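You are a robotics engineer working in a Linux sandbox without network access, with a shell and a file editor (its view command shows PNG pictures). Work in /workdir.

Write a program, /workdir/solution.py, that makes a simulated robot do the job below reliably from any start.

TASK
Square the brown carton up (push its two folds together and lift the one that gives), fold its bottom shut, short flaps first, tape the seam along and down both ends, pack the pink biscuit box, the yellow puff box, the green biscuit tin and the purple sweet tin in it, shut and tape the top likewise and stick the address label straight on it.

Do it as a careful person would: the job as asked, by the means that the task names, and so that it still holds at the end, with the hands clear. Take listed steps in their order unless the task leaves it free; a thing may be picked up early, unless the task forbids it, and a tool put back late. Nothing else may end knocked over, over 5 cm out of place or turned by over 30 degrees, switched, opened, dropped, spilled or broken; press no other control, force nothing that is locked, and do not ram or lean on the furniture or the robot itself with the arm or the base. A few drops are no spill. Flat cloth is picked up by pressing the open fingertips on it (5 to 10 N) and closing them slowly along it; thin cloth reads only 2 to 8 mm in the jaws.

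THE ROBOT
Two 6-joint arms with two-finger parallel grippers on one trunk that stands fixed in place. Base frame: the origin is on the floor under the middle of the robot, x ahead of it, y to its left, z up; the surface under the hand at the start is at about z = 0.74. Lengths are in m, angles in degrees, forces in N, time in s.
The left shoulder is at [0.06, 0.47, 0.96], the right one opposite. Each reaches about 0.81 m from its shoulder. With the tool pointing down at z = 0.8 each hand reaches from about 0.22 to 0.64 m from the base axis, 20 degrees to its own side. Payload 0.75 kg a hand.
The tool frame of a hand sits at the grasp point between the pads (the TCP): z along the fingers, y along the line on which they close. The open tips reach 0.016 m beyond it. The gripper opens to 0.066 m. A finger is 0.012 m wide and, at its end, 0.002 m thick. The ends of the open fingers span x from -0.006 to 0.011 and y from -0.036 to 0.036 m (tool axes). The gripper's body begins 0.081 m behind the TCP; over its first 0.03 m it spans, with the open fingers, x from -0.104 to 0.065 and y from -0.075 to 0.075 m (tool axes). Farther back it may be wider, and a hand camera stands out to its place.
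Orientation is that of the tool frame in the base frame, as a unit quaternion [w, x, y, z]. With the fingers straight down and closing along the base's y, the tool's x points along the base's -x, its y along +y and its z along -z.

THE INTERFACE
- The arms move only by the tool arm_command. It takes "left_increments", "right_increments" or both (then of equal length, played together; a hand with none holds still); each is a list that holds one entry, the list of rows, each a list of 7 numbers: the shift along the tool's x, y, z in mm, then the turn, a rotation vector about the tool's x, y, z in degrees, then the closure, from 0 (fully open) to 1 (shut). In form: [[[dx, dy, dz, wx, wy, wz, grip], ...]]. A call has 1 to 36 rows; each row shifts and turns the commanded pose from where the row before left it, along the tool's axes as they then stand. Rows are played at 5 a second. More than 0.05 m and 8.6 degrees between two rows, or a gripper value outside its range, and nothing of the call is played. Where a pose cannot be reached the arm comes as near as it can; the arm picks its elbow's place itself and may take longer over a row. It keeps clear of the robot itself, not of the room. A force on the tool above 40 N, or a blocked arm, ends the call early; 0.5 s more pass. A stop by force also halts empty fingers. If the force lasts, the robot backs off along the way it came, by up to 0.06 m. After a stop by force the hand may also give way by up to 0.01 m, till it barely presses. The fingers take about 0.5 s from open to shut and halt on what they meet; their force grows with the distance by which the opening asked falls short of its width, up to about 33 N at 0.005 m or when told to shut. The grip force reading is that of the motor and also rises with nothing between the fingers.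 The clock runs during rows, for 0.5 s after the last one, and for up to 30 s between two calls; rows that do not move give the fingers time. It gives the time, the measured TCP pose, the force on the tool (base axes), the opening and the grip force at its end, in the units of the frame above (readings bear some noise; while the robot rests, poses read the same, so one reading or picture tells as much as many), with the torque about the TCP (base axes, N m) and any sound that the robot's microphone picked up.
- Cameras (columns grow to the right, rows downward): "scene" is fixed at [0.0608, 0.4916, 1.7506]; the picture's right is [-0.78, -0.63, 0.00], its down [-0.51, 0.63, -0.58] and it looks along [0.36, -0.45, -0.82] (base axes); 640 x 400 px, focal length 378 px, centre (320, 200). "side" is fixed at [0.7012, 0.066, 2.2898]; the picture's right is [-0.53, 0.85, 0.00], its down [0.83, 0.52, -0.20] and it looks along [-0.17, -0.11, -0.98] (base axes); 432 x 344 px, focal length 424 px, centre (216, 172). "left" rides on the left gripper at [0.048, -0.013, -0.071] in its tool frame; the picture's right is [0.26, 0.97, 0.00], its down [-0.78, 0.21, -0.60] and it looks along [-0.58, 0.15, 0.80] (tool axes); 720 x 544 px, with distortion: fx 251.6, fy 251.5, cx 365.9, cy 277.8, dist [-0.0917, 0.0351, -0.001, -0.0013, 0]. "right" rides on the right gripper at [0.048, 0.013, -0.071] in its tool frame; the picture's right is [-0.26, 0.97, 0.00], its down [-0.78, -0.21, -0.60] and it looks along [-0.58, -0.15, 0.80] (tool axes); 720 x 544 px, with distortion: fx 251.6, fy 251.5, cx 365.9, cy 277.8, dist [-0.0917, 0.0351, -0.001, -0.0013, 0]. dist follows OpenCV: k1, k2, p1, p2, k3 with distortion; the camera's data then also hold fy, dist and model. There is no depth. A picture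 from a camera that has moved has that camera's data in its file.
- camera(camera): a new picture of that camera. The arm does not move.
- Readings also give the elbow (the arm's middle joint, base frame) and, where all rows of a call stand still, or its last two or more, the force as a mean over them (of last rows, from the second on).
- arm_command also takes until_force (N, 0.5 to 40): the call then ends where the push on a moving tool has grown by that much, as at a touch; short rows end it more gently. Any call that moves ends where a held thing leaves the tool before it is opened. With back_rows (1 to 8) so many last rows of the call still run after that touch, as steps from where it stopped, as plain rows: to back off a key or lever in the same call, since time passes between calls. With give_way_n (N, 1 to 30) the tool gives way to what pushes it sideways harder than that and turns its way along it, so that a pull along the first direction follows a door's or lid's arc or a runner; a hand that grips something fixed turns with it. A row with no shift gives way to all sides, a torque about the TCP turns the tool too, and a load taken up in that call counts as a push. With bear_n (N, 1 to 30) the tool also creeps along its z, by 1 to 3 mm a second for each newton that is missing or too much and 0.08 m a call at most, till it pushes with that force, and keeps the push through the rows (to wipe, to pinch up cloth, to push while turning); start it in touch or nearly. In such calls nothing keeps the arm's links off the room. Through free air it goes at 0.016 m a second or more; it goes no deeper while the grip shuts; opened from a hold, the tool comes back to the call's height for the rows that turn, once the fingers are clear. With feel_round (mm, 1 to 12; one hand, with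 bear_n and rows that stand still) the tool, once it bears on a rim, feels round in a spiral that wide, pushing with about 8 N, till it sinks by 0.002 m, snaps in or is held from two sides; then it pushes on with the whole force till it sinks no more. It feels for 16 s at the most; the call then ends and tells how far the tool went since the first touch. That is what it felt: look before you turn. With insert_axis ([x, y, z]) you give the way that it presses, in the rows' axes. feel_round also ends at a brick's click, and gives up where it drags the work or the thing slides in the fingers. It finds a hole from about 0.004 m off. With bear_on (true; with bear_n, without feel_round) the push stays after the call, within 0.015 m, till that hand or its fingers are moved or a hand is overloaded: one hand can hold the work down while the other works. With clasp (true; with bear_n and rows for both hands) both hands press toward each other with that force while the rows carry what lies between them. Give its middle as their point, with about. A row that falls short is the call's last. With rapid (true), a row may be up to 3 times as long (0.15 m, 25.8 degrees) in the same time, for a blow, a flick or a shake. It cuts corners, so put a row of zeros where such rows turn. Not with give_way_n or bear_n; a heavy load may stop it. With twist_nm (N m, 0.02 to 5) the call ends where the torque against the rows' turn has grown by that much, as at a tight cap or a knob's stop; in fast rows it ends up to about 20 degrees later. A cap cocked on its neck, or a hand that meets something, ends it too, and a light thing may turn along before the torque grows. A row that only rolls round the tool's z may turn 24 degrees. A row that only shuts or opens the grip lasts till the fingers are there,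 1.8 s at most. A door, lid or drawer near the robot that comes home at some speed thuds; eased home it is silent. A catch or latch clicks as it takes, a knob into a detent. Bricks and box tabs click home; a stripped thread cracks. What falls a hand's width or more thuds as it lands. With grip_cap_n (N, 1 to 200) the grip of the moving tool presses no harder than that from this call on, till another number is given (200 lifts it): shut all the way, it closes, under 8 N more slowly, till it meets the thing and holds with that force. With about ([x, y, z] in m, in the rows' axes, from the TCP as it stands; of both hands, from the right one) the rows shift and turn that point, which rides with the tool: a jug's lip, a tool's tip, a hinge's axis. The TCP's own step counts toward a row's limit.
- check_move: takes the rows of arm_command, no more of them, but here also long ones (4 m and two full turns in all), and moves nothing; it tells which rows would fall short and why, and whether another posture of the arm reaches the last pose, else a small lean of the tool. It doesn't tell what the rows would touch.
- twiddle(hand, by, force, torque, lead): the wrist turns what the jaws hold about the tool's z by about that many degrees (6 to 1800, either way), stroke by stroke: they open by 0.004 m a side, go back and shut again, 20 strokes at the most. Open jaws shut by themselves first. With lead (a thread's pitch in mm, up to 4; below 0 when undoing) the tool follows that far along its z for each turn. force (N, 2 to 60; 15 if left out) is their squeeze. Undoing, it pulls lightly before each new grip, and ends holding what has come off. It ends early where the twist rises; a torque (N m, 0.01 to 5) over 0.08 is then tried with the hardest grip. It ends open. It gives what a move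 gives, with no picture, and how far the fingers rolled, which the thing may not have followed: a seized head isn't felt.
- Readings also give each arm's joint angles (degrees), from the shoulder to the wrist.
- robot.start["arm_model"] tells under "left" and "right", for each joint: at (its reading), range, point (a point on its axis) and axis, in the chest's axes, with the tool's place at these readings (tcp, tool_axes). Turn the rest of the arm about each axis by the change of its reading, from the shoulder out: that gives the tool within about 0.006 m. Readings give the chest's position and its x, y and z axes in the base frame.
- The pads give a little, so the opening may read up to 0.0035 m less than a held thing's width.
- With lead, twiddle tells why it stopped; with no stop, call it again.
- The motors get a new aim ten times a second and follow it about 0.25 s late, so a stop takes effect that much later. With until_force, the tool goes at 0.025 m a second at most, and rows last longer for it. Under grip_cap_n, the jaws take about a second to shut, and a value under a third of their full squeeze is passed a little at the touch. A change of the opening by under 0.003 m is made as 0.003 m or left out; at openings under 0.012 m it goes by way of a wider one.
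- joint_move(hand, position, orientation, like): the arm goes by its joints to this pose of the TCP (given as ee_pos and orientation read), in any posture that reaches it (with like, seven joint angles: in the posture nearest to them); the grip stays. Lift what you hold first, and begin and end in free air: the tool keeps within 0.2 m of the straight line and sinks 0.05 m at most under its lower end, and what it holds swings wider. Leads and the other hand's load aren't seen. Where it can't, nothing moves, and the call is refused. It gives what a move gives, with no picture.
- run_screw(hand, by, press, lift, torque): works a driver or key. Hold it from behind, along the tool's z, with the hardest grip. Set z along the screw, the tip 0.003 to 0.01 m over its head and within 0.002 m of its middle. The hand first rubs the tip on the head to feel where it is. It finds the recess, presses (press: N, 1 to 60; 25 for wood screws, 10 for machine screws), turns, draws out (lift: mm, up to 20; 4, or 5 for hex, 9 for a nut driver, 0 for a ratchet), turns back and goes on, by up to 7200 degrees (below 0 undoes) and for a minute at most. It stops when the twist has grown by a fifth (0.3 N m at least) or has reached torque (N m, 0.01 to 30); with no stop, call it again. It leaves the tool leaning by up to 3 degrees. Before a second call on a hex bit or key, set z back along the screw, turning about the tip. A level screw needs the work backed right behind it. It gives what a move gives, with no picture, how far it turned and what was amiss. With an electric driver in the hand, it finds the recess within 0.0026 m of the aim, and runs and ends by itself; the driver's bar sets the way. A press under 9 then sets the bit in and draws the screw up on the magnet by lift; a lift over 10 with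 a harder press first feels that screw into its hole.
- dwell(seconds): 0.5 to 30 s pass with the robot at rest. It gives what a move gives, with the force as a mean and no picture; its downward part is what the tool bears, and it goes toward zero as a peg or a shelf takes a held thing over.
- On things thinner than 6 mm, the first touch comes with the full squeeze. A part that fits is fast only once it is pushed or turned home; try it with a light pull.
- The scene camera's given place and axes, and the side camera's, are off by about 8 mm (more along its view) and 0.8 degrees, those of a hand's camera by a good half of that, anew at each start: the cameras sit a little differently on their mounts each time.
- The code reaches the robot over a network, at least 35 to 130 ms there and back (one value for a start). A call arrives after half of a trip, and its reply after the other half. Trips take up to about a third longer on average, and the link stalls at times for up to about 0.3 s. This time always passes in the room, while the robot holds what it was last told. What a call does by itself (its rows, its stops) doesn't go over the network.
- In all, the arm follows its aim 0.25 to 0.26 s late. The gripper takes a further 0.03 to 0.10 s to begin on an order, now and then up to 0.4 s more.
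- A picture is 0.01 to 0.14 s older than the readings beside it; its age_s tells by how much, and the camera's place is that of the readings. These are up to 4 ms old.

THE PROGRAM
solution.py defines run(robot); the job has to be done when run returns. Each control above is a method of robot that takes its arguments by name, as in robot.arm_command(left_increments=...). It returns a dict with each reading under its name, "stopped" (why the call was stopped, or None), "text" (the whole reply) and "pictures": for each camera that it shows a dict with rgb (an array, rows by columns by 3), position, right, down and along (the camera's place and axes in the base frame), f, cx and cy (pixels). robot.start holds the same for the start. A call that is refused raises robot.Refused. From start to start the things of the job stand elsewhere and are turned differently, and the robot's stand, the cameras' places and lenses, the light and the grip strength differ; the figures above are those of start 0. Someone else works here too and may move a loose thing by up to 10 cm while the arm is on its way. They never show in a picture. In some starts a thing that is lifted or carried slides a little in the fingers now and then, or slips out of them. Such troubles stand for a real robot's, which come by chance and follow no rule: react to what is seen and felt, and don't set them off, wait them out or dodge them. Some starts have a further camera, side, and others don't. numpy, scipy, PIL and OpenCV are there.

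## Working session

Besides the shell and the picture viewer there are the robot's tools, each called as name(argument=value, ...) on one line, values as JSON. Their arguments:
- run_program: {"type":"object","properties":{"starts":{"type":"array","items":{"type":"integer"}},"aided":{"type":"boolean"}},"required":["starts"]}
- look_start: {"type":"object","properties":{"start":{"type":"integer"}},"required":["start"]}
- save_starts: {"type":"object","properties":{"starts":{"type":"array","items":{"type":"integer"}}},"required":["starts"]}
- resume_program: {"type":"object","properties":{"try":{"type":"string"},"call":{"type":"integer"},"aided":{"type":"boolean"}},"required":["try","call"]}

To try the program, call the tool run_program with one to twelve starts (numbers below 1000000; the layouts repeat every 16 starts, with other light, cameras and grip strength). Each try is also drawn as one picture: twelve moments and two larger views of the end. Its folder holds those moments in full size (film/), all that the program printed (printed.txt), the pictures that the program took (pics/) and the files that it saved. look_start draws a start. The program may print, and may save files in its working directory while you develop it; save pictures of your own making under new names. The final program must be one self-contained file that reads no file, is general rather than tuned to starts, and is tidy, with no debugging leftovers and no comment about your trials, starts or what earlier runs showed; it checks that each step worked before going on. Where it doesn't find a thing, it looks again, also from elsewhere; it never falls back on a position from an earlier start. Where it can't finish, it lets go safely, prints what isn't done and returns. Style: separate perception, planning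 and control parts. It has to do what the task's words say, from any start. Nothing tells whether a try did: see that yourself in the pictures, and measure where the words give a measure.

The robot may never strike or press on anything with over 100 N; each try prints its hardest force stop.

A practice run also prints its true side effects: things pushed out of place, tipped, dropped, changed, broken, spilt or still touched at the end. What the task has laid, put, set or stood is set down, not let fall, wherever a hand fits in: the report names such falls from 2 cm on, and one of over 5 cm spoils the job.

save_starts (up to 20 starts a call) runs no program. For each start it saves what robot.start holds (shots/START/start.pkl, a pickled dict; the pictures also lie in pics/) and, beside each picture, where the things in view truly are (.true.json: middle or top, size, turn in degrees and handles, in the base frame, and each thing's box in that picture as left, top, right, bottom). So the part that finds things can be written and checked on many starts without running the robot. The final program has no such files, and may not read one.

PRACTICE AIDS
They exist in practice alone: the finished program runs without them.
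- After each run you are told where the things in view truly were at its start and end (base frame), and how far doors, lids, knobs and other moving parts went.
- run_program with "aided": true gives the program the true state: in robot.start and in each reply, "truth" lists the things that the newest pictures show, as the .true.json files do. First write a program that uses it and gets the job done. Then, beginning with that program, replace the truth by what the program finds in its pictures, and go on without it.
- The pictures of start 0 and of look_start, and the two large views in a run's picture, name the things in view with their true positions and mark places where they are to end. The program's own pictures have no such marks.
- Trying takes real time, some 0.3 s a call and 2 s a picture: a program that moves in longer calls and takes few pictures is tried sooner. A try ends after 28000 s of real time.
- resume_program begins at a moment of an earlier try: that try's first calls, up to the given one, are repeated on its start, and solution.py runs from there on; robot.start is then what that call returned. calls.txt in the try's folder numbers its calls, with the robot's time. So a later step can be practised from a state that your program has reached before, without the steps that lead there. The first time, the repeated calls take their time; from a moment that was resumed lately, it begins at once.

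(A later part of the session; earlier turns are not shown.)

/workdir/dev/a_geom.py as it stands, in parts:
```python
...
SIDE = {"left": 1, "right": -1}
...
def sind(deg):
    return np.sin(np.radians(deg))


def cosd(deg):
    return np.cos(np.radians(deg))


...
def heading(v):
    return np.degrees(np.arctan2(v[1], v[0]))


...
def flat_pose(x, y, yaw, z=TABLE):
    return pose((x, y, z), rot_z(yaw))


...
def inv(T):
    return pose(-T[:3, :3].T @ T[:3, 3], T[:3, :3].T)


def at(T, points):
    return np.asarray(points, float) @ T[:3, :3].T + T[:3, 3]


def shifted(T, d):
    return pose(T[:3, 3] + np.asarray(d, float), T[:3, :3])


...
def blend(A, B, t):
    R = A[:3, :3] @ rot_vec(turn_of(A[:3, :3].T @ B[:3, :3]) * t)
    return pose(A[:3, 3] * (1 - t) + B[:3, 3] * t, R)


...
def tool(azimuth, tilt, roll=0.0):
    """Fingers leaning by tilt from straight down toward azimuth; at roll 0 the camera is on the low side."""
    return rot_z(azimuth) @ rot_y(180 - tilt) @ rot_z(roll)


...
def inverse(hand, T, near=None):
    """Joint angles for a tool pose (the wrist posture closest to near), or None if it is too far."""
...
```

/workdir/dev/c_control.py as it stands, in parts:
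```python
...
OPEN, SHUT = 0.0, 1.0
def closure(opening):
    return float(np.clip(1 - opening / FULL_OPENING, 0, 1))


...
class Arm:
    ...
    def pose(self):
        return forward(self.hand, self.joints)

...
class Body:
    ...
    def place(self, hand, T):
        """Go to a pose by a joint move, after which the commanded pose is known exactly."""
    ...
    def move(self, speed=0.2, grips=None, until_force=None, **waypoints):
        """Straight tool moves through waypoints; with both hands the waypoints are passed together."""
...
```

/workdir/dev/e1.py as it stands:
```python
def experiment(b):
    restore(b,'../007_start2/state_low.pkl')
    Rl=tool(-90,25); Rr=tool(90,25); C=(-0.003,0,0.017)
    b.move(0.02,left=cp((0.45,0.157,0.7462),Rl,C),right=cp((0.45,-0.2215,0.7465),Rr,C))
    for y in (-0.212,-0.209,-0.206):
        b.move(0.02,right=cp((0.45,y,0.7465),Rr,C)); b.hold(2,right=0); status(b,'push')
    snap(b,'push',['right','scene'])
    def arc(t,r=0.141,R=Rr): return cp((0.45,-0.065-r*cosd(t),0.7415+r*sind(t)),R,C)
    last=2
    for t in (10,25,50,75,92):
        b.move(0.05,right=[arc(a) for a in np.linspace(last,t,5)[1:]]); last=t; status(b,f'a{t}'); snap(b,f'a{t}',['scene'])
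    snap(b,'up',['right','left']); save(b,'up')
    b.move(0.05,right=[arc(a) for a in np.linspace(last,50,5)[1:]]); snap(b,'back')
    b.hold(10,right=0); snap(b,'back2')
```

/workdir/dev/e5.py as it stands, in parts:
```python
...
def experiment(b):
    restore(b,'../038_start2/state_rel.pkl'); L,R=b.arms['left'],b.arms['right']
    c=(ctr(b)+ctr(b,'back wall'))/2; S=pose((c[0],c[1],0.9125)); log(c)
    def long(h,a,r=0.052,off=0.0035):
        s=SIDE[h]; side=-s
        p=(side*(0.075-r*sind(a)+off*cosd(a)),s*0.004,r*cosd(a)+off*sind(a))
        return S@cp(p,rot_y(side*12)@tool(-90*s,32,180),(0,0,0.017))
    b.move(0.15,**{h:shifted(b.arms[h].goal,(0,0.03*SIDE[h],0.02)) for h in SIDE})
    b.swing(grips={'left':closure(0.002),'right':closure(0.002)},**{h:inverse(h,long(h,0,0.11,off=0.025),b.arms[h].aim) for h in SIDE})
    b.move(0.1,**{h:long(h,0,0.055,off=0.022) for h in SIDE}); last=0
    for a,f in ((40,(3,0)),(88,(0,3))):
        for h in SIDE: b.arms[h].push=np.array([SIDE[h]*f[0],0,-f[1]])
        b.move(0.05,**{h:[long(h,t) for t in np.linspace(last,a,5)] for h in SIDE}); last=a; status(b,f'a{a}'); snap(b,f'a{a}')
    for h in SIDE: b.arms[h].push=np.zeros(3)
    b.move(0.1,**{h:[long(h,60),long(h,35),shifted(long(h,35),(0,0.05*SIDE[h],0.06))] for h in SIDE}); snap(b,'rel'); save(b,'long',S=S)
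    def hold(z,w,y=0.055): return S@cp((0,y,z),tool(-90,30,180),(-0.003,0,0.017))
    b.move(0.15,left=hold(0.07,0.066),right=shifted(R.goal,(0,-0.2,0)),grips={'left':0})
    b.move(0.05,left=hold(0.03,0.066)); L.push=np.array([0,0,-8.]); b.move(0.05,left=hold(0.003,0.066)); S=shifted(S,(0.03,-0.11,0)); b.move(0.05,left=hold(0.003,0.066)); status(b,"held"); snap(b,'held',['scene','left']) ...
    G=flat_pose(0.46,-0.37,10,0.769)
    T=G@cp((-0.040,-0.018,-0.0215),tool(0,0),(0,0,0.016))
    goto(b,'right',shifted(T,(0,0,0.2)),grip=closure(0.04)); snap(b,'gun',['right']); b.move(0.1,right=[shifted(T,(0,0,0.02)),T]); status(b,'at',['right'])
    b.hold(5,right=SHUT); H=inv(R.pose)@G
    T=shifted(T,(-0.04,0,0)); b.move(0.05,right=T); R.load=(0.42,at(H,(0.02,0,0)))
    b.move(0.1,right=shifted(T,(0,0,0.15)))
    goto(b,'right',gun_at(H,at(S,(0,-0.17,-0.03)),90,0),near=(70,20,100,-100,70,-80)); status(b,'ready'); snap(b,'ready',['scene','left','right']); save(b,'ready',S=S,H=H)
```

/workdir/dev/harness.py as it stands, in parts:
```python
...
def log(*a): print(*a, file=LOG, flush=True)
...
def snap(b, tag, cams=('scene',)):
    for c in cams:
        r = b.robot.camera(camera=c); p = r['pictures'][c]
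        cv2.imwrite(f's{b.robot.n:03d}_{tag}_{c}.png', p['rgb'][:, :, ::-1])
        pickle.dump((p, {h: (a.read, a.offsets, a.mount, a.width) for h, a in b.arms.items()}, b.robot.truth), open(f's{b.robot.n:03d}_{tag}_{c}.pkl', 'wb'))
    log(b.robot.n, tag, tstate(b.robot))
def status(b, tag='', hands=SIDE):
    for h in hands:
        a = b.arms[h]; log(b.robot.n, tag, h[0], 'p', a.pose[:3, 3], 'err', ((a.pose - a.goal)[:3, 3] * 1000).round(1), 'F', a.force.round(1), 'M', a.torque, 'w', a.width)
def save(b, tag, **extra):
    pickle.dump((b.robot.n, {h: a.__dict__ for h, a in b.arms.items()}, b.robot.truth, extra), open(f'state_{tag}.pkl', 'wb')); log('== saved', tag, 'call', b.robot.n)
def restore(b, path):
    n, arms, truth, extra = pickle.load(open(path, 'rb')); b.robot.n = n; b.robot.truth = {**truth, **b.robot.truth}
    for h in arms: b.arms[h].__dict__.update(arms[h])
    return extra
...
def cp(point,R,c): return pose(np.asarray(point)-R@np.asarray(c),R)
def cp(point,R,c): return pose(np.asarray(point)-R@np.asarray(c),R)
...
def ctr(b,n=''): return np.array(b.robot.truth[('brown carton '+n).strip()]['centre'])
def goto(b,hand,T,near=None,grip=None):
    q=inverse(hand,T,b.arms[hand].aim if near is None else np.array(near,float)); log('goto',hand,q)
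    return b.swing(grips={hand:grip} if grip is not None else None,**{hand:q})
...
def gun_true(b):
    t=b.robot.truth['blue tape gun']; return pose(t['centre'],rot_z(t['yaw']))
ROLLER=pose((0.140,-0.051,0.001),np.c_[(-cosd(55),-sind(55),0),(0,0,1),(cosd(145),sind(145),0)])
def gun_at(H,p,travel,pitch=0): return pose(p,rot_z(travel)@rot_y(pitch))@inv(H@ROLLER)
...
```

View /workdir/v/a.png

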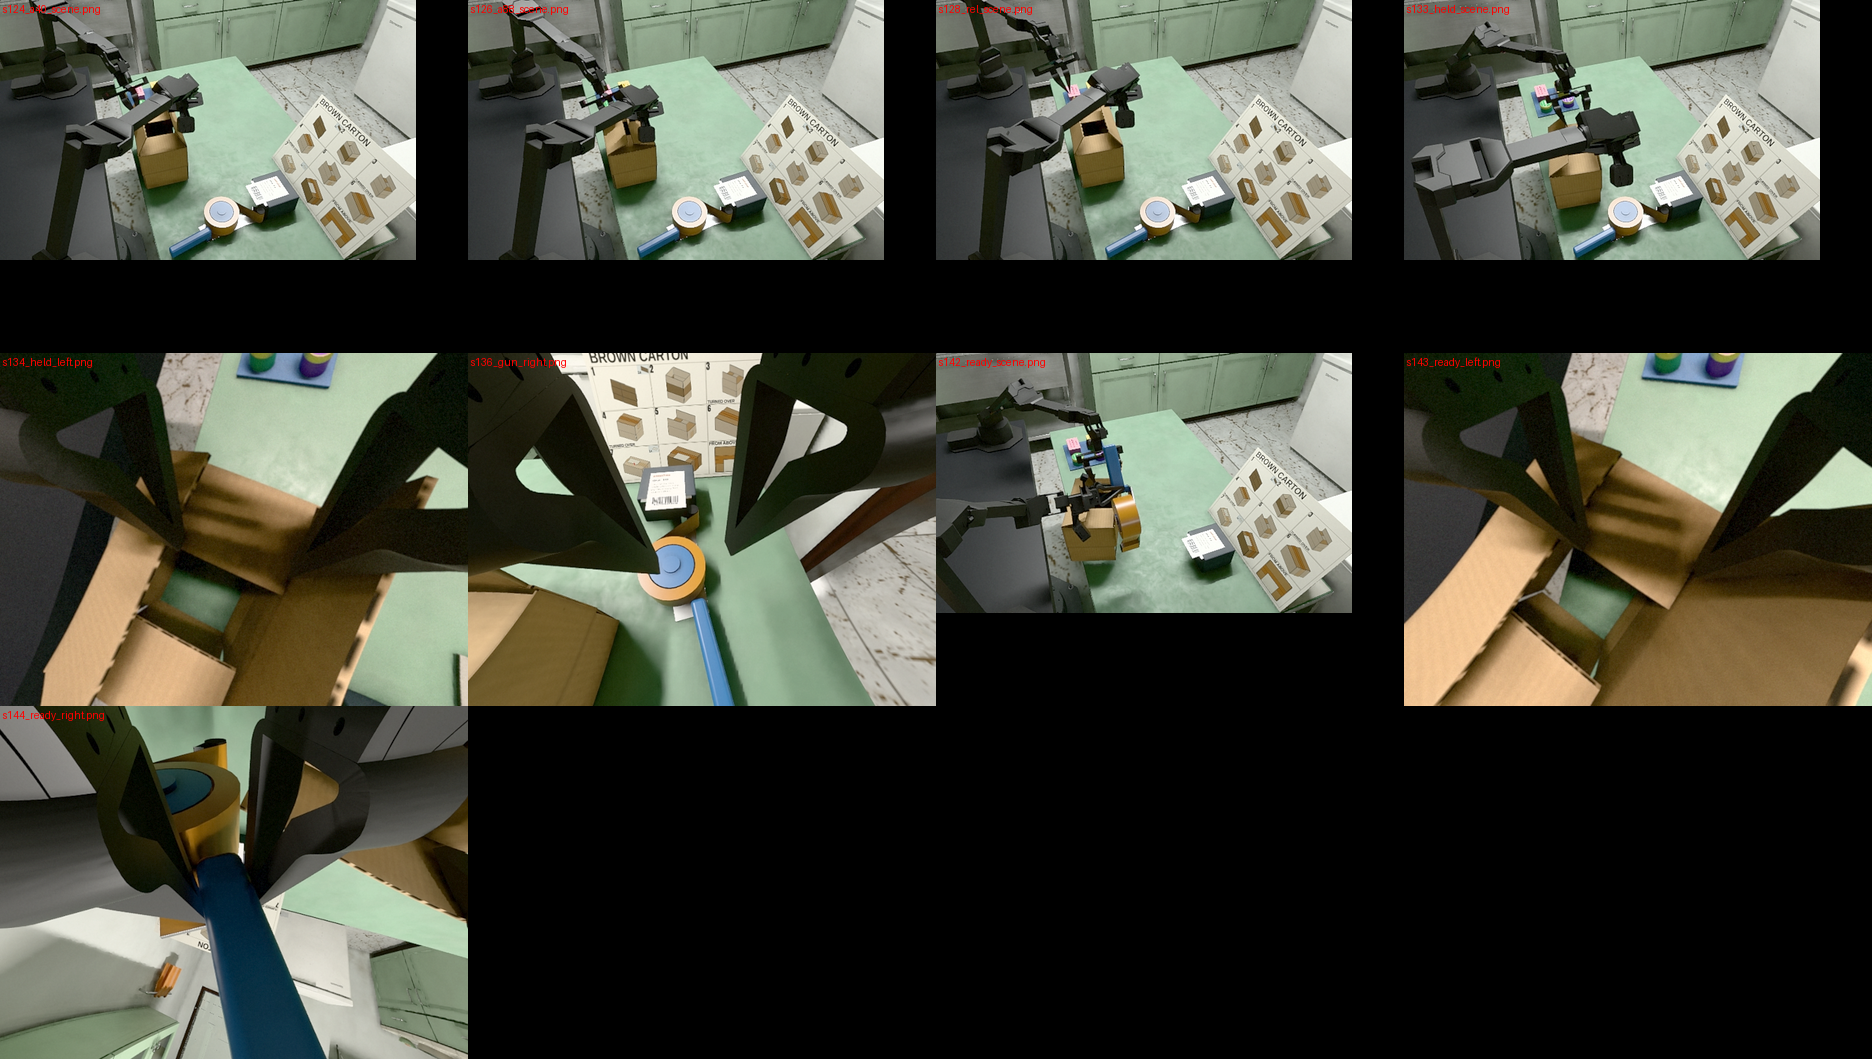

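```bash
cd /workdir/dev; python3 - <<'E'
s=open('e5.py').read()
s=s.replace("    b.move(0.15,**{h:shifted(b.arms[h].goal,(0,0.03*SIDE[h],0.02)) for h in SIDE})\n","    for h in SIDE: b.place(h,shifted(b.arms[h].goal,(0,0.03*SIDE[h],0.02)))\n")
s=s.replace("((40,(3,0)),(88,(0,3)))","((40,(5,2)),(70,(2,5)),(90,(0,7)))")
s=s.replace("S=shifted(S,(0.03,-0.11,0)); b.move(0.05,left=hold(0.003,0.066));","snap(b,'h0'); save(b,'h0',S=S); L.push=np.array([0,-3,-8.]); S=shifted(S,(0.0,-0.09,0)); b.move(0.05,left=hold(0.003,0.066)); L.push=np.array([0,0,-8.]);b.hold(2,left=0);")
s=s.replace("""    goto(b,'right',gun_at(H""","""    c=(ctr(b)+ctr(b,'back wall'))/2; S=flat_pose(c[0],c[1],b.robot.truth['brown carton']['yaw']+90,0.9125)
    goto(b,'right',gun_at(H""").replace("snap(b,'gun',['right']); ","").replace("['scene','left','right']","['scene']").replace("['scene','left']","['scene']")
open('e5.py','w').write(s)
E
./mk e5.py
```

```text
(no output)
```

resume_program(try="038_start2", call=119, aided=true)

```text
start 2: the program ran to its end; ended at 201 s after 26 calls; force stops 0; side effects: post carton back bottom is still touched; post carton front bottom is still touched; post gun is still touched; picture: runs/040_start2/film.png
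truly, at the start (base frame, m): brown carton middle [0.45, 0.045, 0.742], turned -90.0 degrees; pink biscuit box middle [0.372, 0.39, 0.766], turned -90.0 degrees; brown carton inside top [0.407, 0.045, 0.818], turned -90.0 degrees; yellow puff box middle [0.468, 0.39, 0.766], turned -90.0 degrees; green biscuit tin middle [0.372, 0.282, 0.766], turned -90.0 degrees; purple sweet tin middle [0.468, 0.282, 0.766], turned -90.0 degrees; address label middle [0.654, -0.345, 0.815], turned -90.0 degrees; order board middle [0.42, 0.345, 0.744], turned -90.0 degrees; brown carton back bottom flap middle [0.363, -0.105, 0.751], turned to 0.0 degrees (shut 90.0, open 0.0); brown carton front bottom flap middle [0.363, 0.045, 0.742], turned to 0.0 degrees (shut 90.0, open 0.0); brown carton left bottom flap middle [0.367, 0.08, 0.748], turned to 0.0 degrees (shut 90.0, open 0.0); brown carton right bottom flap middle [0.367, -0.14, 0.744], turned to -0.0 degrees (shut 90.0, open 0.0); brown carton back wall middle [0.45, -0.105, 0.751], turned to 178.0 degrees (shut 90.0, open 0.0); brown carton left wall middle [0.45, 0.08, 0.748], turned to 2.0 degrees (shut 90.0, open 0.0); brown carton right wall middle [0.45, -0.14, 0.744], turned to 2.0 degrees (shut 90.0, open 0.0); brown carton back top flap middle [0.536, -0.105, 0.751], turned to 0.0 degrees (shut 90.0, open 0.0)
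truly, at the end (base frame, m): brown carton middle [0.298, -0.12, 0.864], turned -96.0 degrees; pink biscuit box middle [0.372, 0.39, 0.766], turned -90.0 degrees; brown carton inside top [0.374, -0.128, 0.906], turned -96.0 degrees; yellow puff box middle [0.468, 0.39, 0.766], turned -90.0 degrees; green biscuit tin middle [0.372, 0.282, 0.766], turned -90.0 degrees; purple sweet tin middle [0.473, 0.284, 0.766], turned -90.0 degrees; address label middle [0.654, -0.345, 0.815], turned -90.0 degrees; brown carton left bottom flap middle [0.382, -0.054, 0.909], turned to 89.1 degrees (shut 90.0, open 0.0); blue tape gun middle [0.383, -0.257, 1.024], turned -46.0 degrees; brown carton front bottom flap middle [0.335, -0.124, 0.92], turned to 78.7 degrees (shut 90.0, open 0.0); brown carton back bottom flap middle [0.414, -0.13, 0.92], turned to 78.8 degrees (shut 90.0, open 0.0); brown carton left wall middle [0.386, -0.016, 0.864], turned to 90.5 degrees (shut 90.0, open 0.0); brown carton back wall middle [0.451, -0.134, 0.864], turned to 89.5 degrees (shut 90.0, open 0.0); brown carton right bottom flap middle [0.367, -0.2, 0.909], turned to 89.1 degrees (shut 90.0, open 0.0); brown carton right wall middle [0.363, -0.238, 0.864], turned to 90.5 degrees (shut 90.0, open 0.0); brown carton front top flap middle [0.298, -0.12, 0.778], turned to 0.1 degrees (shut 90.0, open 0.0)
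truly, parts that move: brown carton back bottom flap turns from 90 (shut) to 0 (open) degrees: 0 at the start, 0 to 85.7 on the way, 78.8 at the end; brown carton front bottom flap turns from 90 (shut) to 0 (open) degrees: 0 at the start, 0 to 83.4 on the way, 78.7 at the end; brown carton left bottom flap turns from 90 (shut) to 0 (open) degrees: 0 at the start, 0 to 89.5 on the way, 89.1 at the end; brown carton right bottom flap turns from 90 (shut) to 0 (open) degrees: -0 at the start, -0 to 89.4 on the way, 89.1 at the end; brown carton back wall turns from 90 (shut) to 0 (open) degrees: 178 at the start, 88.3 to 178 on the way, 89.5 at the end; brown carton left wall turns from 90 (shut) to 0 (open) degrees: 2 at the start, 2 to 91.7 on the way, 90.5 at the end; brown carton right wall turns from 90 (shut) to 0 (open) degrees: 2 at the start, 2 to 91.7 on the way, 90.5 at the end; brown carton back top flap turns from 90 (shut) to 0 (open) degrees: 0 at the start, 0 to 1.5 on the way, 1.5 at the end
```

```bash
cd /workdir/dev; ./last "s*.png" -c 4 -s 1.2 --crop 150,60,430,340
```

```text
040_start2/
[ 0.376 -0.036  0.864]
124 a40 l p [ 0.321 -0.026  0.97 ] err [-7.9 -3.3  1.6] F [-9.1  2.9  3. ] M [ 0.09  0.04 -0.08] w 0.0003
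124 a40 r p [ 0.432 -0.054  0.971] err [ 8.9 -5.9  2. ] F [13.6  3.7  2.7] M [-0.08 -0.06  0.  ] w 0.0017
125 a40 carton [0.3, -0.038, 0.864] yaw -96.0 tilt 90 bbf=33 btf=1 bw=88 fbf=32 ftf=0 lbf=88 ltf~0 lw=92 rbf=89 rtf~-0 rw=92 
126 a70 l p [ 0.339 -0.028  0.95 ] err [-6.8 -5.2  1.9] F [-4.8  0.6  5.9] M [ 0.11  0.05 -0.08] w 0.001
126 a70 r p [ 0.413 -0.053  0.952] err [ 6.6 -4.3  4.5] F [8.6 3.9 6.3] M [-0.02  0.01  0.03] w 0.0023
127 a70 carton [0.298, -0.037, 0.864] yaw -96.0 tilt 90 bbf=61 btf=0 bw=88 fbf=63 ftf=1 lbf=89 ltf~0 lw=92 rbf=89 rtf~-0 rw=92 
128 a90 l p [ 0.345 -0.028  0.933] err [-5.4 -5.1  2.8] F [ 0.9 -2.8  6.6] M [ 0.03 -0.02 -0.03] w 0.0013
128 a90 r p [ 0.407 -0.051  0.931] err [ 5.  -2.8  1.4] F [ 0.  -1.8  7.8] M [-0.05  0.09  0.08] w 0.0023
129 a90 carton [0.299, -0.037, 0.864] yaw -96.0 tilt 90 bbf=86 btf=0 bw=88 fbf=83 ftf=1 lbf=90 ltf~0 lw=92 rbf=89 rtf~-0 rw=92 
131 rel carton [0.299, -0.032, 0.864] yaw -96.0 tilt 90 bbf=42 btf=0 bw=90 fbf=41 ftf=1 lbf=87 ltf~0 lw=90 rbf=89 rtf~-0 rw=90 
== saved long call 131
135 h0 carton [0.298, -0.032, 0.864] yaw -96.0 tilt 90 bbf=76 btf~0 bw=90 fbf=76 ftf=2 lbf=89 ltf=0 lw=90 rbf=89 rtf~-0 rw=90 
== saved h0 call 135
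137 held l p [ 0.378 -0.064  0.936] err [2.  0.6 4.1] F [-3.6  7.5  8.8] M [-0.05 -0.13  0.06] w 0.0657
137 held r p [ 0.428 -0.298  1.031] err [1.4 0.9 0.1] F [4.6 1.2 1.1] M [ 0.01 -0.05 -0.05] w 0.0026
138 held carton [0.297, -0.12, 0.864] yaw -96.0 tilt 90 bbf=79 btf=1 bw=90 fbf=79 ftf=1 lbf=89 ltf=0 lw=90 rbf=89 rtf~-0 rw~90 
== saved held call 138
goto right [ 11.7     4.891 102.625  -0.     72.484   1.7  ]
140 at r p [ 0.425 -0.394  0.764] err [1.3 0.4 0.1] F [2.1 0.3 2.2] M [-0.03  0.08  0.01] w 0.0396
goto right [  67.35    -0.342  135.451 -106.503   74.138  -77.919]
144 ready l p [ 0.379 -0.064  0.936] err [2.7 0.5 4.3] F [-1.3  4.2 10.3] M [-0.02 -0.02  0.01] w 0.0657
144 ready r p [ 0.367 -0.221  1.047] err [ 2.6 -0.3 -0.8] F [ 1.9  4.9 -6.1] M [0.26 0.25 0.05] w 0.0218
145 ready carton [0.298, -0.12, 0.864] yaw -96.0 tilt 90 bbf=79 btf~2 bw=90 fbf=79 ftf~0 lbf=89 ltf=0 lw=90 rbf=89 rtf~-0 rw=90 
== saved ready call 145
```

View /workdir/v/a.png

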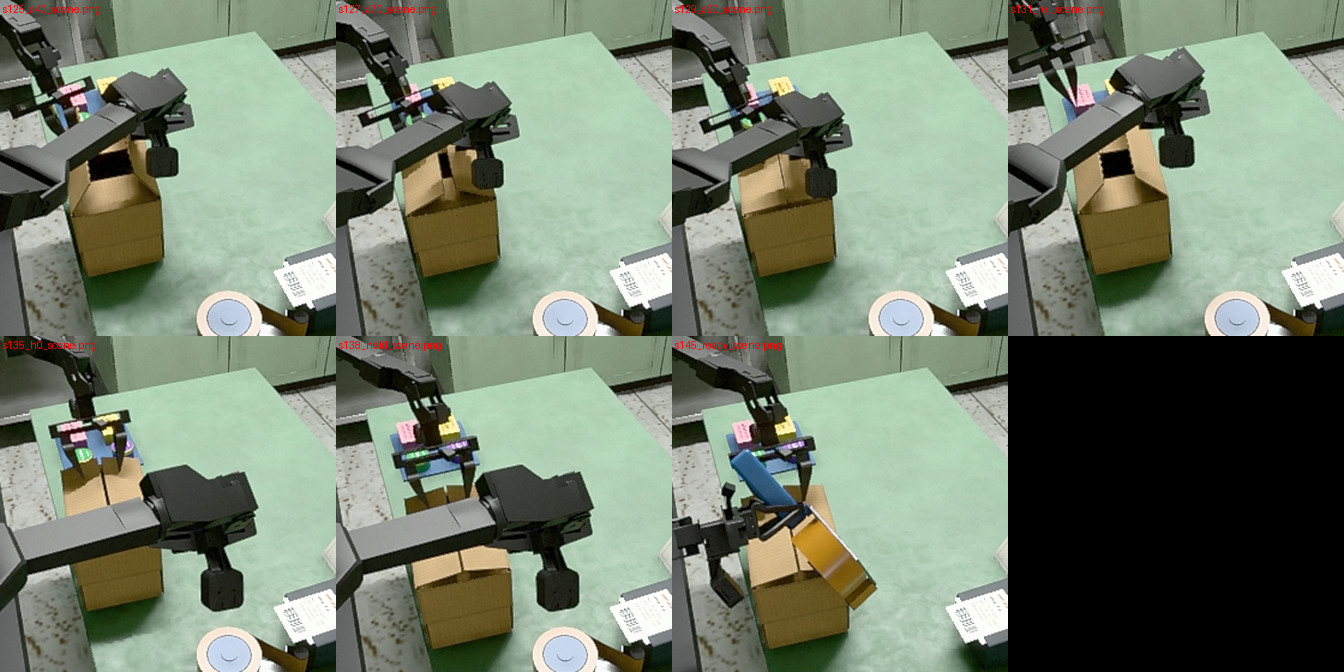

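```bash
cd /workdir/dev; cat > e5.py <<'E'
def experiment(b):
    S=restore(b,'../040_start2/state_held.pkl')['S']; L,R=b.arms['left'],b.arms['right']
    L.push=np.array([0,0,-12.]); b.move(0.05,left=shifted(L.goal,(0,0,-0.003)))
    G=flat_pose(0.46,-0.37,10,0.769)
    T=G@pose((-0.040,-0.018,0.001),tool(0,0))
    goto(b,'right',shifted(T,(0,0,0.2)),grip=closure(0.04)); b.move(0.1,right=[shifted(T,(0,0,0.02)),T]); status(b,'at',['right'])
    b.hold(5,right=SHUT); H=inv(R.pose)@G
    G=shifted(G,(-0.05,0,0)); b.move(0.05,right=G@inv(H))
    P=np.array((0.14,-0.051,-0.029)); p0=at(G,P); U=gun_at(H,p0,180)@H
    path=[]
    for t in np.linspace(0,1,13)[1:]:
        Rg=blend(G,U,t)[:3,:3]; path.append(cp(p0+Z*0.013*np.sqrt(max(0,1-Rg[2,2]**2)),Rg,P)@inv(H))
    R.load=(0.25,np.zeros(3)); b.move(0.1,right=path[:6]); snap(b,'half'); log(b.robot.truth['blue tape gun'],(R.pose@H)[:3,3]); b.move(0.1,right=path[6:]); status(b,'up')
    R.load=(0.42,at(H,(0.02,0,0))); b.move(0.1,right=shifted(R.goal,(0,0,0.10)))
    c=(ctr(b)+ctr(b,'back wall'))/2; S=flat_pose(c[0],c[1],b.robot.truth['brown carton']['yaw']+90,0.9125); hd=heading(S[:3,1])
    def g(v,z,p): return gun_at(H,at(S,(0,v,z)),hd,p)
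    def rep(tag): status(b,tag); snap(b,tag,['scene','left']); log('  roller',at(inv(S),(R.pose@H@ROLLER)[:3,3]),'gun-model',((gun_true(b)-R.pose@H)[:3,3]*1000).round(1),b.robot.truth['blue tape gun']['yaw'])
    b.move(0.15,right=g(-0.17,-0.05,-30)); rep('ready'); save(b,'ready',S=S,H=H)
    R.push=np.array([0,3.,0]); b.move(0.03,right=g(-0.1265,-0.05,-30)); b.hold(3,right=SHUT); rep('touch')
    b.move(0.03,right=g(-0.1265,0.0,-30)); rep('wall')
    R.push=np.array([0,2.,-3]); b.move(0.03,right=[g(-0.1135-0.013*cosd(a),0.0035+0.013*sind(a),-30+a/6) for a in (0,30,60,90)])
    R.push=np.array([0,2.,-8]); b.move(0.03,right=g(-0.06,0.0165,-15)); rep('top'); save(b,'top',S=S,H=H)
E
./mk e5.py
```

```text
(no output)
```

resume_program(try="040_start2", call=138, aided=true)

```text
start 2: the program ran to its end; ended at 199 s after 9 calls; force stops 0; side effects: post carton back bottom is still touched; post carton front bottom is still touched; post gun is still touched; picture: runs/041_start2/film.png
truly, at the start (base frame, m): brown carton middle [0.45, 0.045, 0.742], turned -90.0 degrees; pink biscuit box middle [0.372, 0.39, 0.766], turned -90.0 degrees; brown carton inside top [0.407, 0.045, 0.818], turned -90.0 degrees; yellow puff box middle [0.468, 0.39, 0.766], turned -90.0 degrees; green biscuit tin middle [0.372, 0.282, 0.766], turned -90.0 degrees; purple sweet tin middle [0.468, 0.282, 0.766], turned -90.0 degrees; address label middle [0.654, -0.345, 0.815], turned -90.0 degrees; order board middle [0.42, 0.345, 0.744], turned -90.0 degrees; brown carton back bottom flap middle [0.363, -0.105, 0.751], turned to 0.0 degrees (shut 90.0, open 0.0); brown carton front bottom flap middle [0.363, 0.045, 0.742], turned to 0.0 degrees (shut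 90.0, open 0.0); brown carton left bottom flap middle [0.367, 0.08, 0.748], turned to 0.0 degrees (shut 90.0, open 0.0); brown carton right bottom flap middle [0.367, -0.14, 0.744], turned to -0.0 degrees (shut 90.0, open 0.0); brown carton back wall middle [0.45, -0.105, 0.751], turned to 178.0 degrees (shut 90.0, open 0.0); brown carton left wall middle [0.45, 0.08, 0.748], turned to 2.0 degrees (shut 90.0, open 0.0); brown carton right wall middle [0.45, -0.14, 0.744], turned to 2.0 degrees (shut 90.0, open 0.0); brown carton back top flap middle [0.536, -0.105, 0.751], turned to 0.0 degrees (shut 90.0, open 0.0)
truly, at the end (base frame, m): brown carton middle [0.297, -0.12, 0.864], turned -96.0 degrees; pink biscuit box middle [0.372, 0.39, 0.766], turned -90.0 degrees; brown carton inside top [0.373, -0.128, 0.906], turned -96.0 degrees; yellow puff box middle [0.468, 0.39, 0.766], turned -90.0 degrees; green biscuit tin middle [0.372, 0.282, 0.766], turned -90.0 degrees; purple sweet tin middle [0.473, 0.284, 0.766], turned -90.0 degrees; address label middle [0.654, -0.345, 0.815], turned -90.0 degrees; brown carton left bottom flap middle [0.381, -0.054, 0.908], turned to 89.6 degrees (shut 90.0, open 0.0); blue tape gun middle [0.517, -0.421, 0.994], turned 0.0 degrees; brown carton front bottom flap middle [0.335, -0.124, 0.913], turned to 88.5 degrees (shut 90.0, open 0.0); brown carton back bottom flap middle [0.412, -0.13, 0.913], turned to 88.5 degrees (shut 90.0, open 0.0); brown carton left wall middle [0.385, -0.016, 0.864], turned to 90.5 degrees (shut 90.0, open 0.0); brown carton back wall middle [0.45, -0.134, 0.864], turned to 89.5 degrees (shut 90.0, open 0.0); brown carton right bottom flap middle [0.366, -0.2, 0.908], turned to 89.6 degrees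 (shut 90.0, open 0.0); brown carton back top flap middle [0.449, -0.134, 0.778], turned to 1.1 degrees (shut 90.0, open 0.0); brown carton right wall middle [0.363, -0.238, 0.864], turned to 90.5 degrees (shut 90.0, open 0.0)
truly, parts that move: brown carton back bottom flap turns from 90 (shut) to 0 (open) degrees: 0 at the start, 0 to 88.5 on the way, 88.5 at the end; brown carton front bottom flap turns from 90 (shut) to 0 (open) degrees: 0 at the start, 0 to 88.5 on the way, 88.5 at the end; brown carton left bottom flap turns from 90 (shut) to 0 (open) degrees: 0 at the start, 0 to 89.6 on the way, 89.6 at the end; brown carton right bottom flap turns from 90 (shut) to 0 (open) degrees: -0 at the start, -0 to 89.6 on the way, 89.6 at the end; brown carton back wall turns from 90 (shut) to 0 (open) degrees: 178 at the start, 88.3 to 178 on the way, 89.5 at the end; brown carton left wall turns from 90 (shut) to 0 (open) degrees: 2 at the start, 2 to 91.7 on the way, 90.5 at the end; brown carton right wall turns from 90 (shut) to 0 (open) degrees: 2 at the start, 2 to 91.7 on the way, 90.5 at the end; brown carton back top flap turns from 90 (shut) to 0 (open) degrees: 0 at the start, 0 to 1.3 on the way, 1.1 at the end
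EXC
```

```bash
cd /workdir/dev; ./last "s*scene.png" -c 5 -s 1.2 --crop 150,60,450,360
```

```text
041_start2/
goto right [ 11.7     4.537 101.786  -0.     73.677   1.7  ]
141 at r p [ 0.424 -0.394  0.771] err [0.1 0.4 0.7] F [ 0.5 -0.6  1.8] M [0.01 0.1  0.  ] w 0.0396
145 half carton [0.297, -0.12, 0.864] yaw -96.0 tilt 90 bbf=88 btf~1 bw=90 fbf=88 ftf~1 lbf=90 ltf=0 lw=90 rbf=90 rtf~-0 rw=90 
{'name': 'blue tape gun', 'centre': [0.454, -0.361, 0.856], 'size': [0.307, 0.125, 0.058], 'yaw': -9.0, 'tilt': 46, 'foot_top_z': [0.733, 0.98], 'handles': [[0.364, -0.361, 0.888]], 'at': 194.8} [ 0.454 -0.363  0.855]
146 up l p [ 0.378 -0.064  0.929] err [2.  0.6 0.1] F [-0.2  1.4 11.6] M [ 0.01 -0.06 -0.01] w 0.065
146 up r p [ 0.479 -0.426  0.918] err [-1.9  0.2 -1.5] F [-3.5  2.1 -1.2] M [-0.14  0.08 -0.01] w 0.0218
Traceback (most recent call last):
  File "solution.py", line 456, in run
    try: experiment(b)
         ~~~~~~~~~~^^^
  File "solution.py", line 504, in experiment
    b.move(0.15,right=g(-0.17,-0.05,-30)); rep('ready'); save(b,'ready',S=S,H=H)
    ~~~~~~^^^^^^^^^^^^^^^^^^^^^^^^^^^^^^^
  File "solution.py", line 385, in move
    paths = {hand: self.arms[hand].joints_along(p) for hand, p in poses.items()}
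                   ~~~~~~~~~~~~~~~~~~~~~~~~~~~~^^^
  File "solution.py", line 264, in joints_along
    raise Trouble(f"the {self.hand} hand cannot reach {np.round(T[:3, 3], 3)}")
<run_path>.Trouble: the right hand cannot reach [ 0.388 -0.344  1.038]
```

View /workdir/v/a.png

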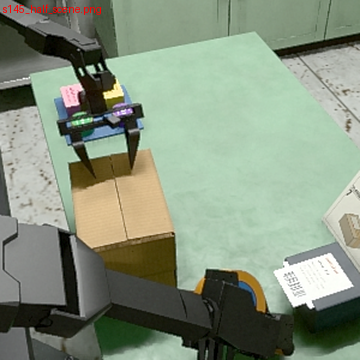

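```bash
cd /workdir/dev; python3 - <<'E'
s=open('e5.py').read()
a=s.index("    S=restore"); c=s.index("    c=(ctr(b)")
s=s.replace("b.move(0.15,right=g(-0.17,-0.05,-30));","log(R.aim); goto(b,'right',g(-0.2,0.0,-30),near=(60,0,130,75,-70,140)); b.move(0.15,right=g(-0.17,-0.05,-30));")
open('e5.py','w').write(s)
E
./mk e5.py
```

```text
(no output)
```

resume_program(try="040_start2", call=138, aided=true)

```text
start 2: the program ran to its end; ended at 217 s after 24 calls; force stops 0; side effects: post carton back bottom is still touched; post carton front bottom is still touched; post gun is still touched; picture: runs/042_start2/film.png
truly, at the start (base frame, m): brown carton middle [0.45, 0.045, 0.742], turned -90.0 degrees; pink biscuit box middle [0.372, 0.39, 0.766], turned -90.0 degrees; brown carton inside top [0.407, 0.045, 0.818], turned -90.0 degrees; yellow puff box middle [0.468, 0.39, 0.766], turned -90.0 degrees; green biscuit tin middle [0.372, 0.282, 0.766], turned -90.0 degrees; purple sweet tin middle [0.468, 0.282, 0.766], turned -90.0 degrees; address label middle [0.654, -0.345, 0.815], turned -90.0 degrees; order board middle [0.42, 0.345, 0.744], turned -90.0 degrees; brown carton back bottom flap middle [0.363, -0.105, 0.751], turned to 0.0 degrees (shut 90.0, open 0.0); brown carton front bottom flap middle [0.363, 0.045, 0.742], turned to 0.0 degrees (shut 90.0, open 0.0); brown carton left bottom flap middle [0.367, 0.08, 0.748], turned to 0.0 degrees (shut 90.0, open 0.0); brown carton right bottom flap middle [0.367, -0.14, 0.744], turned to -0.0 degrees (shut 90.0, open 0.0); brown carton back wall middle [0.45, -0.105, 0.751], turned to 178.0 degrees (shut 90.0, open 0.0); brown carton left wall middle [0.45, 0.08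, 0.748], turned to 2.0 degrees (shut 90.0, open 0.0); brown carton right wall middle [0.45, -0.14, 0.744], turned to 2.0 degrees (shut 90.0, open 0.0); brown carton back top flap middle [0.536, -0.105, 0.751], turned to 0.0 degrees (shut 90.0, open 0.0)
truly, at the end (base frame, m): brown carton middle [0.297, -0.12, 0.864], turned -96.0 degrees; pink biscuit box middle [0.372, 0.39, 0.766], turned -90.0 degrees; brown carton inside top [0.373, -0.128, 0.906], turned -96.0 degrees; yellow puff box middle [0.468, 0.39, 0.766], turned -90.0 degrees; green biscuit tin middle [0.372, 0.282, 0.766], turned -90.0 degrees; purple sweet tin middle [0.473, 0.284, 0.766], turned -90.0 degrees; address label middle [0.654, -0.345, 0.815], turned -90.0 degrees; brown carton left bottom flap middle [0.381, -0.054, 0.908], turned to 90.0 degrees (shut 90.0, open 0.0); blue tape gun middle [0.369, -0.182, 1.076], turned -98.0 degrees; brown carton front bottom flap middle [0.335, -0.124, 0.912], turned to 90.2 degrees (shut 90.0, open 0.0); brown carton back bottom flap middle [0.412, -0.13, 0.912], turned to 90.3 degrees (shut 90.0, open 0.0); brown carton left wall middle [0.385, -0.016, 0.864], turned to 90.5 degrees (shut 90.0, open 0.0); brown carton back wall middle [0.45, -0.134, 0.864], turned to 89.5 degrees (shut 90.0, open 0.0); brown carton right bottom flap middle [0.366, -0.2, 0.908], turned to 90.0 degrees (shut 90.0, open 0.0); brown carton front top flap middle [0.297, -0.12, 0.778], turned to 0.8 degrees (shut 90.0, open 0.0); brown carton back top flap middle [0.449, -0.134, 0.778], turned to 1.0 degrees (shut 90.0, open 0.0)
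truly, parts that move: brown carton back bottom flap turns from 90 (shut) to 0 (open) degrees: 0 at the start, 0 to 90.3 on the way, 90.3 at the end; brown carton front bottom flap turns from 90 (shut) to 0 (open) degrees: 0 at the start, 0 to 90.2 on the way, 90.2 at the end; brown carton left bottom flap turns from 90 (shut) to 0 (open) degrees: 0 at the start, 0 to 90 on the way, 90 at the end; brown carton right bottom flap turns from 90 (shut) to 0 (open) degrees: -0 at the start, -0 to 90 on the way, 90 at the end; brown carton back wall turns from 90 (shut) to 0 (open) degrees: 178 at the start, 89.5 to 178 on the way, 89.5 at the end; brown carton left wall turns from 90 (shut) to 0 (open) degrees: 2 at the start, 2 to 90.5 on the way, 90.5 at the end; brown carton right wall turns from 90 (shut) to 0 (open) degrees: 2 at the start, 2 to 90.5 on the way, 90.5 at the end; brown carton back top flap turns from 90 (shut) to 0 (open) degrees: 0 at the start, 0 to 1.3 on the way, 1 at the end
```

```bash
cd /workdir/dev; ./last "s*scene.png" -c 5 -s 1.2 --crop 150,60,450,360
```

```text
042_start2/
goto right [ 11.7     4.537 101.786  -0.     73.677   1.7  ]
141 at r p [ 0.424 -0.394  0.771] err [0.1 0.4 0.7] F [ 0.5 -0.6  1.8] M [0.01 0.1  0.  ] w 0.0396
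145 half carton [0.297, -0.12, 0.864] yaw -96.0 tilt 90 bbf=88 btf~1 bw=90 fbf=88 ftf~1 lbf=90 ltf=0 lw=90 rbf=90 rtf~-0 rw=90 
{'name': 'blue tape gun', 'centre': [0.454, -0.361, 0.857], 'size': [0.307, 0.125, 0.058], 'yaw': -8.0, 'tilt': 46, 'foot_top_z': [0.734, 0.98], 'handles': [[0.364, -0.361, 0.888]], 'at': 194.8} [ 0.454 -0.364  0.855]
146 up l p [ 0.378 -0.064  0.929] err [2.  0.6 0.1] F [-0.5  1.5 11.6] M [ 0.01 -0.07  0.  ] w 0.065
146 up r p [ 0.479 -0.426  0.918] err [-1.6  0.3 -1. ] F [-2.3  1.8 -2.3] M [-0.11  0.13  0.02] w 0.0218
[-20.374  29.995  94.64   78.164 106.606  18.65 ]
goto right [ 58.226 -26.336 148.776  75.537 -68.541 120.204]
149 ready l p [ 0.378 -0.064  0.928] err [ 1.9  0.6 -0.7] F [-0.2  0.6 10.6] M [ 0.02 -0.03 -0.02] w 0.065
149 ready r p [ 0.354 -0.314  1.042] err [ 0.3 -0.4 -2.2] F [-0.5 -2.7 -2.9] M [ 0.12  0.11 -0.01] w 0.0218
151 ready carton [0.297, -0.12, 0.864] yaw -96.0 tilt 90 bbf=89 btf~1 bw=90 fbf=89 ftf=1 lbf=90 ltf=0 lw=90 rbf=90 rtf~-0 rw~90 
  roller [ 0.    -0.171 -0.052] gun-model [2.2 1.1 1.7] -109.0
== saved ready call 151
153 touch l p [ 0.378 -0.064  0.928] err [ 1.9  0.6 -1. ] F [ 0.3  0.9 11. ] M [-0.01 -0.04  0.02] w 0.065
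153 touch r p [ 0.357 -0.268  1.042] err [-1.   2.3 -2.7] F [-1.2 -5.1 -3.6] M [-0.14  0.04  0.08] w 0.0218
155 touch carton [0.297, -0.12, 0.864] yaw -96.0 tilt 90 bbf=90 btf~1 bw=90 fbf=89 ftf=1 lbf=90 ltf=0 lw=90 rbf=90 rtf~-0 rw~90 
  roller [-0.002 -0.129 -0.053] gun-model [1.8 0.9 2.8] -107.0
156 wall l p [ 0.378 -0.064  0.928] err [ 1.9  0.6 -1.1] F [ 0.   1.2 10. ] M [-0.07 -0.05 -0.01] w 0.065
156 wall r p [ 0.357 -0.267  1.092] err [-1.2  3.3 -2.9] F [-0.8 -0.9 -7.7] M [-0.2  -0.11 -0.08] w 0.0218
158 wall carton [0.297, -0.12, 0.864] yaw -96.0 tilt 90 bbf=90 btf~1 bw=90 fbf=90 ftf=1 lbf=90 ltf=0 lw=90 rbf=90 rtf~-0 rw~90 
  roller [-0.002 -0.128 -0.003] gun-model [1.9 0.9 1.9] -107.0
   ! 160 216.8 heard: rip, rip
160 top l p [ 0.378 -0.064  0.927] err [ 1.8  0.5 -1.7] F [-0.4  0.8 11.2] M [-0.03 -0.03 -0.01] w 0.065
160 top r p [ 0.369 -0.153  1.104] err [-0.6  3.7 -5.2] F [-1.  -4.7  0.8] M [-0.14  0.01  0.12] w 0.0218
162 top carton [0.297, -0.12, 0.864] yaw -96.0 tilt 90 bbf=90 btf~1 bw=90 fbf=90 ftf=1 lbf=90 ltf=0 lw=90 rbf=90 rtf~-0 rw~90 
  roller [-0.002 -0.06   0.012] gun-model [1.3 1.8 2.5] -98.0
== saved top call 162
```

View /workdir/v/a.png

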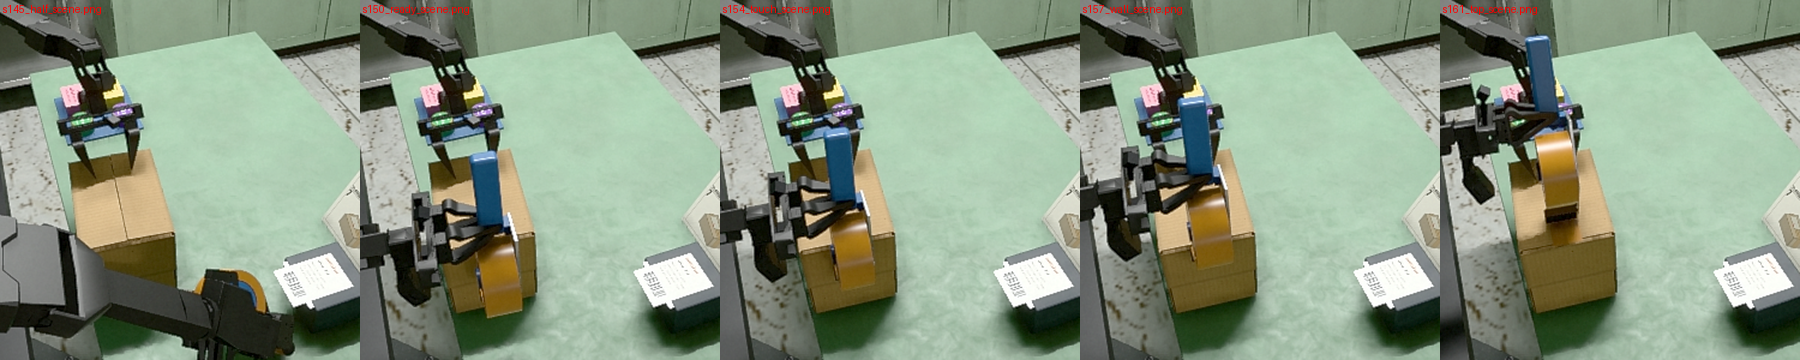

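```bash
cd /workdir/runs/042_start2; python3 - <<'E'
import cv2,numpy as np
a=cv2.imread('s161_top_scene.png')[170:330,200:330]; a=cv2.resize(a,None,fx=4.5,fy=4.5,interpolation=cv2.INTER_CUBIC)
b=cv2.imread('s162_top_left.png'); b=cv2.resize(b,(953,720))
c=np.hstack([a,b]); cv2.imwrite('/workdir/v/a.png',(255*(c/255.)**0.7).astype(np.uint8))
E
```

```text
(no output)
```

View /workdir/v/a.png

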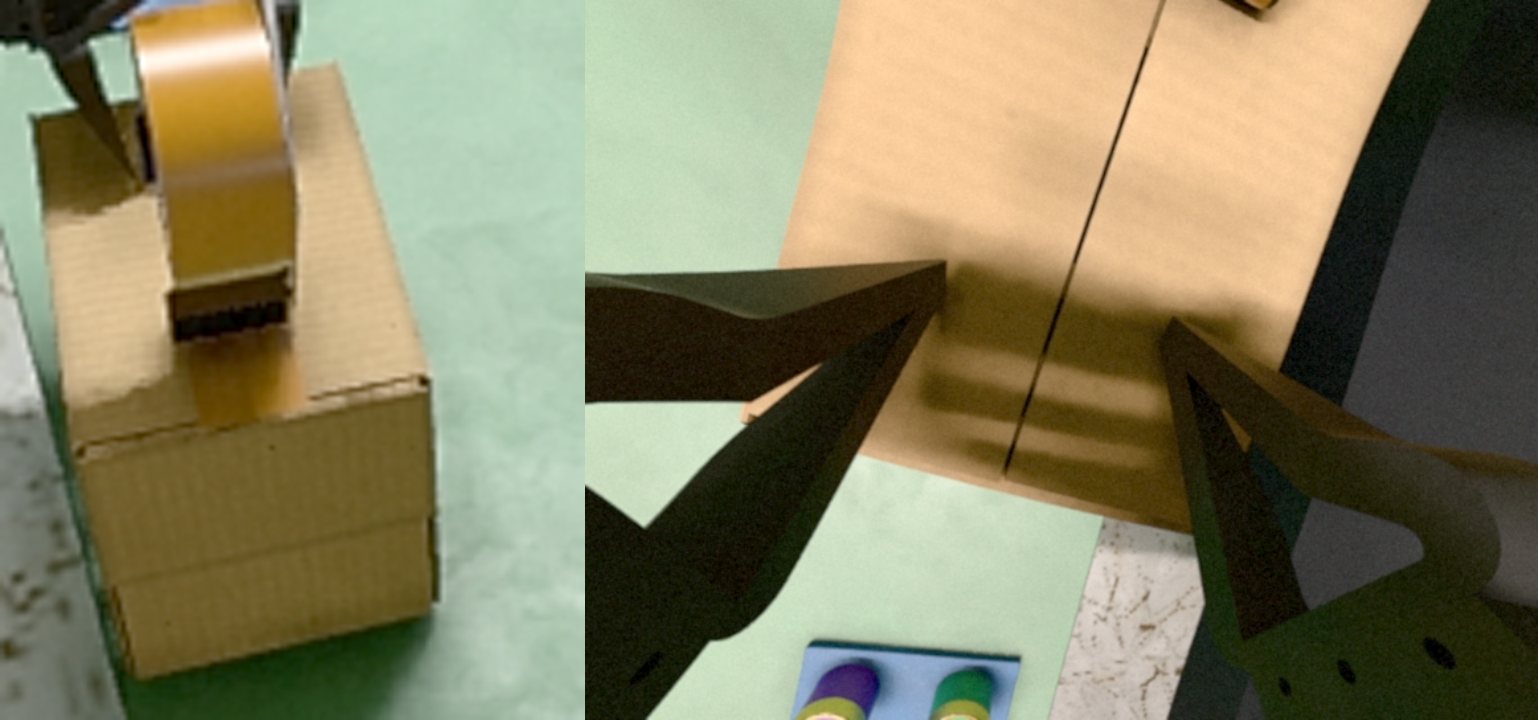

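```bash
cd /workdir/dev; cat > e5.py <<'E'
def experiment(b):
    E=restore(b,'../042_start2/state_ready.pkl'); S,H=E['S'],E['H']; L,R=b.arms['left'],b.arms['right']; hd=heading(S[:3,1])
    def g(v,z,p): return gun_at(H,at(S,(0,v,z)),hd,p)
    def rep(tag,c=['scene']): status(b,tag); snap(b,tag,c); log('  roller',at(inv(S),(R.pose@H@ROLLER)[:3,3]),'gun-model',((gun_true(b)-R.pose@H)[:3,3]*1000).round(1),b.robot.truth['blue tape gun']['yaw'])
    R.push=np.array([0,6.,0]); b.move(0.03,right=g(-0.123,-0.05,-30)); b.hold(3,right=SHUT); rep('touch')
    b.move(0.03,right=g(-0.123,0.0,-30)); rep('wall')
    R.push=np.array([0,4.,-4]); b.move(0.03,right=[g(-0.1135-0.010*cosd(a),0.0035+0.010*sind(a),-30+a/6) for a in (0,30,60,90)])
    R.push=np.array([0,2.,-8]); b.move(0.03,right=g(-0.06,0.0135,-20)); rep('top')
    L.push=np.zeros(3); b.move(0.1,left=shifted(L.goal,(0,0.03,0.05))); rep('free')
    T=S@cp((0.058,0.03,0.0035),tool(-135,35,180),(0,0,0.017))
    b.move(0.15,left=shifted(T,(0.01,0.01,0.04)),grips={'left':closure(0.002)}); L.push=np.array([0,0,-10.]); b.move(0.05,left=T)
    b.move(0.03,right=g(0.03,0.0135,-20)); rep('mid')
    b.move(0.03,right=g(0.10,0.0135,-10)); rep('end'); save(b,'end',S=S,H=H)
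    for p in (0,10,20,30): log(p,inverse('right',g(0.123,0,p),R.aim),inverse('right',g(0.123,-0.05,p),R.aim))
E
./mk e5.py
```

```text
(no output)
```

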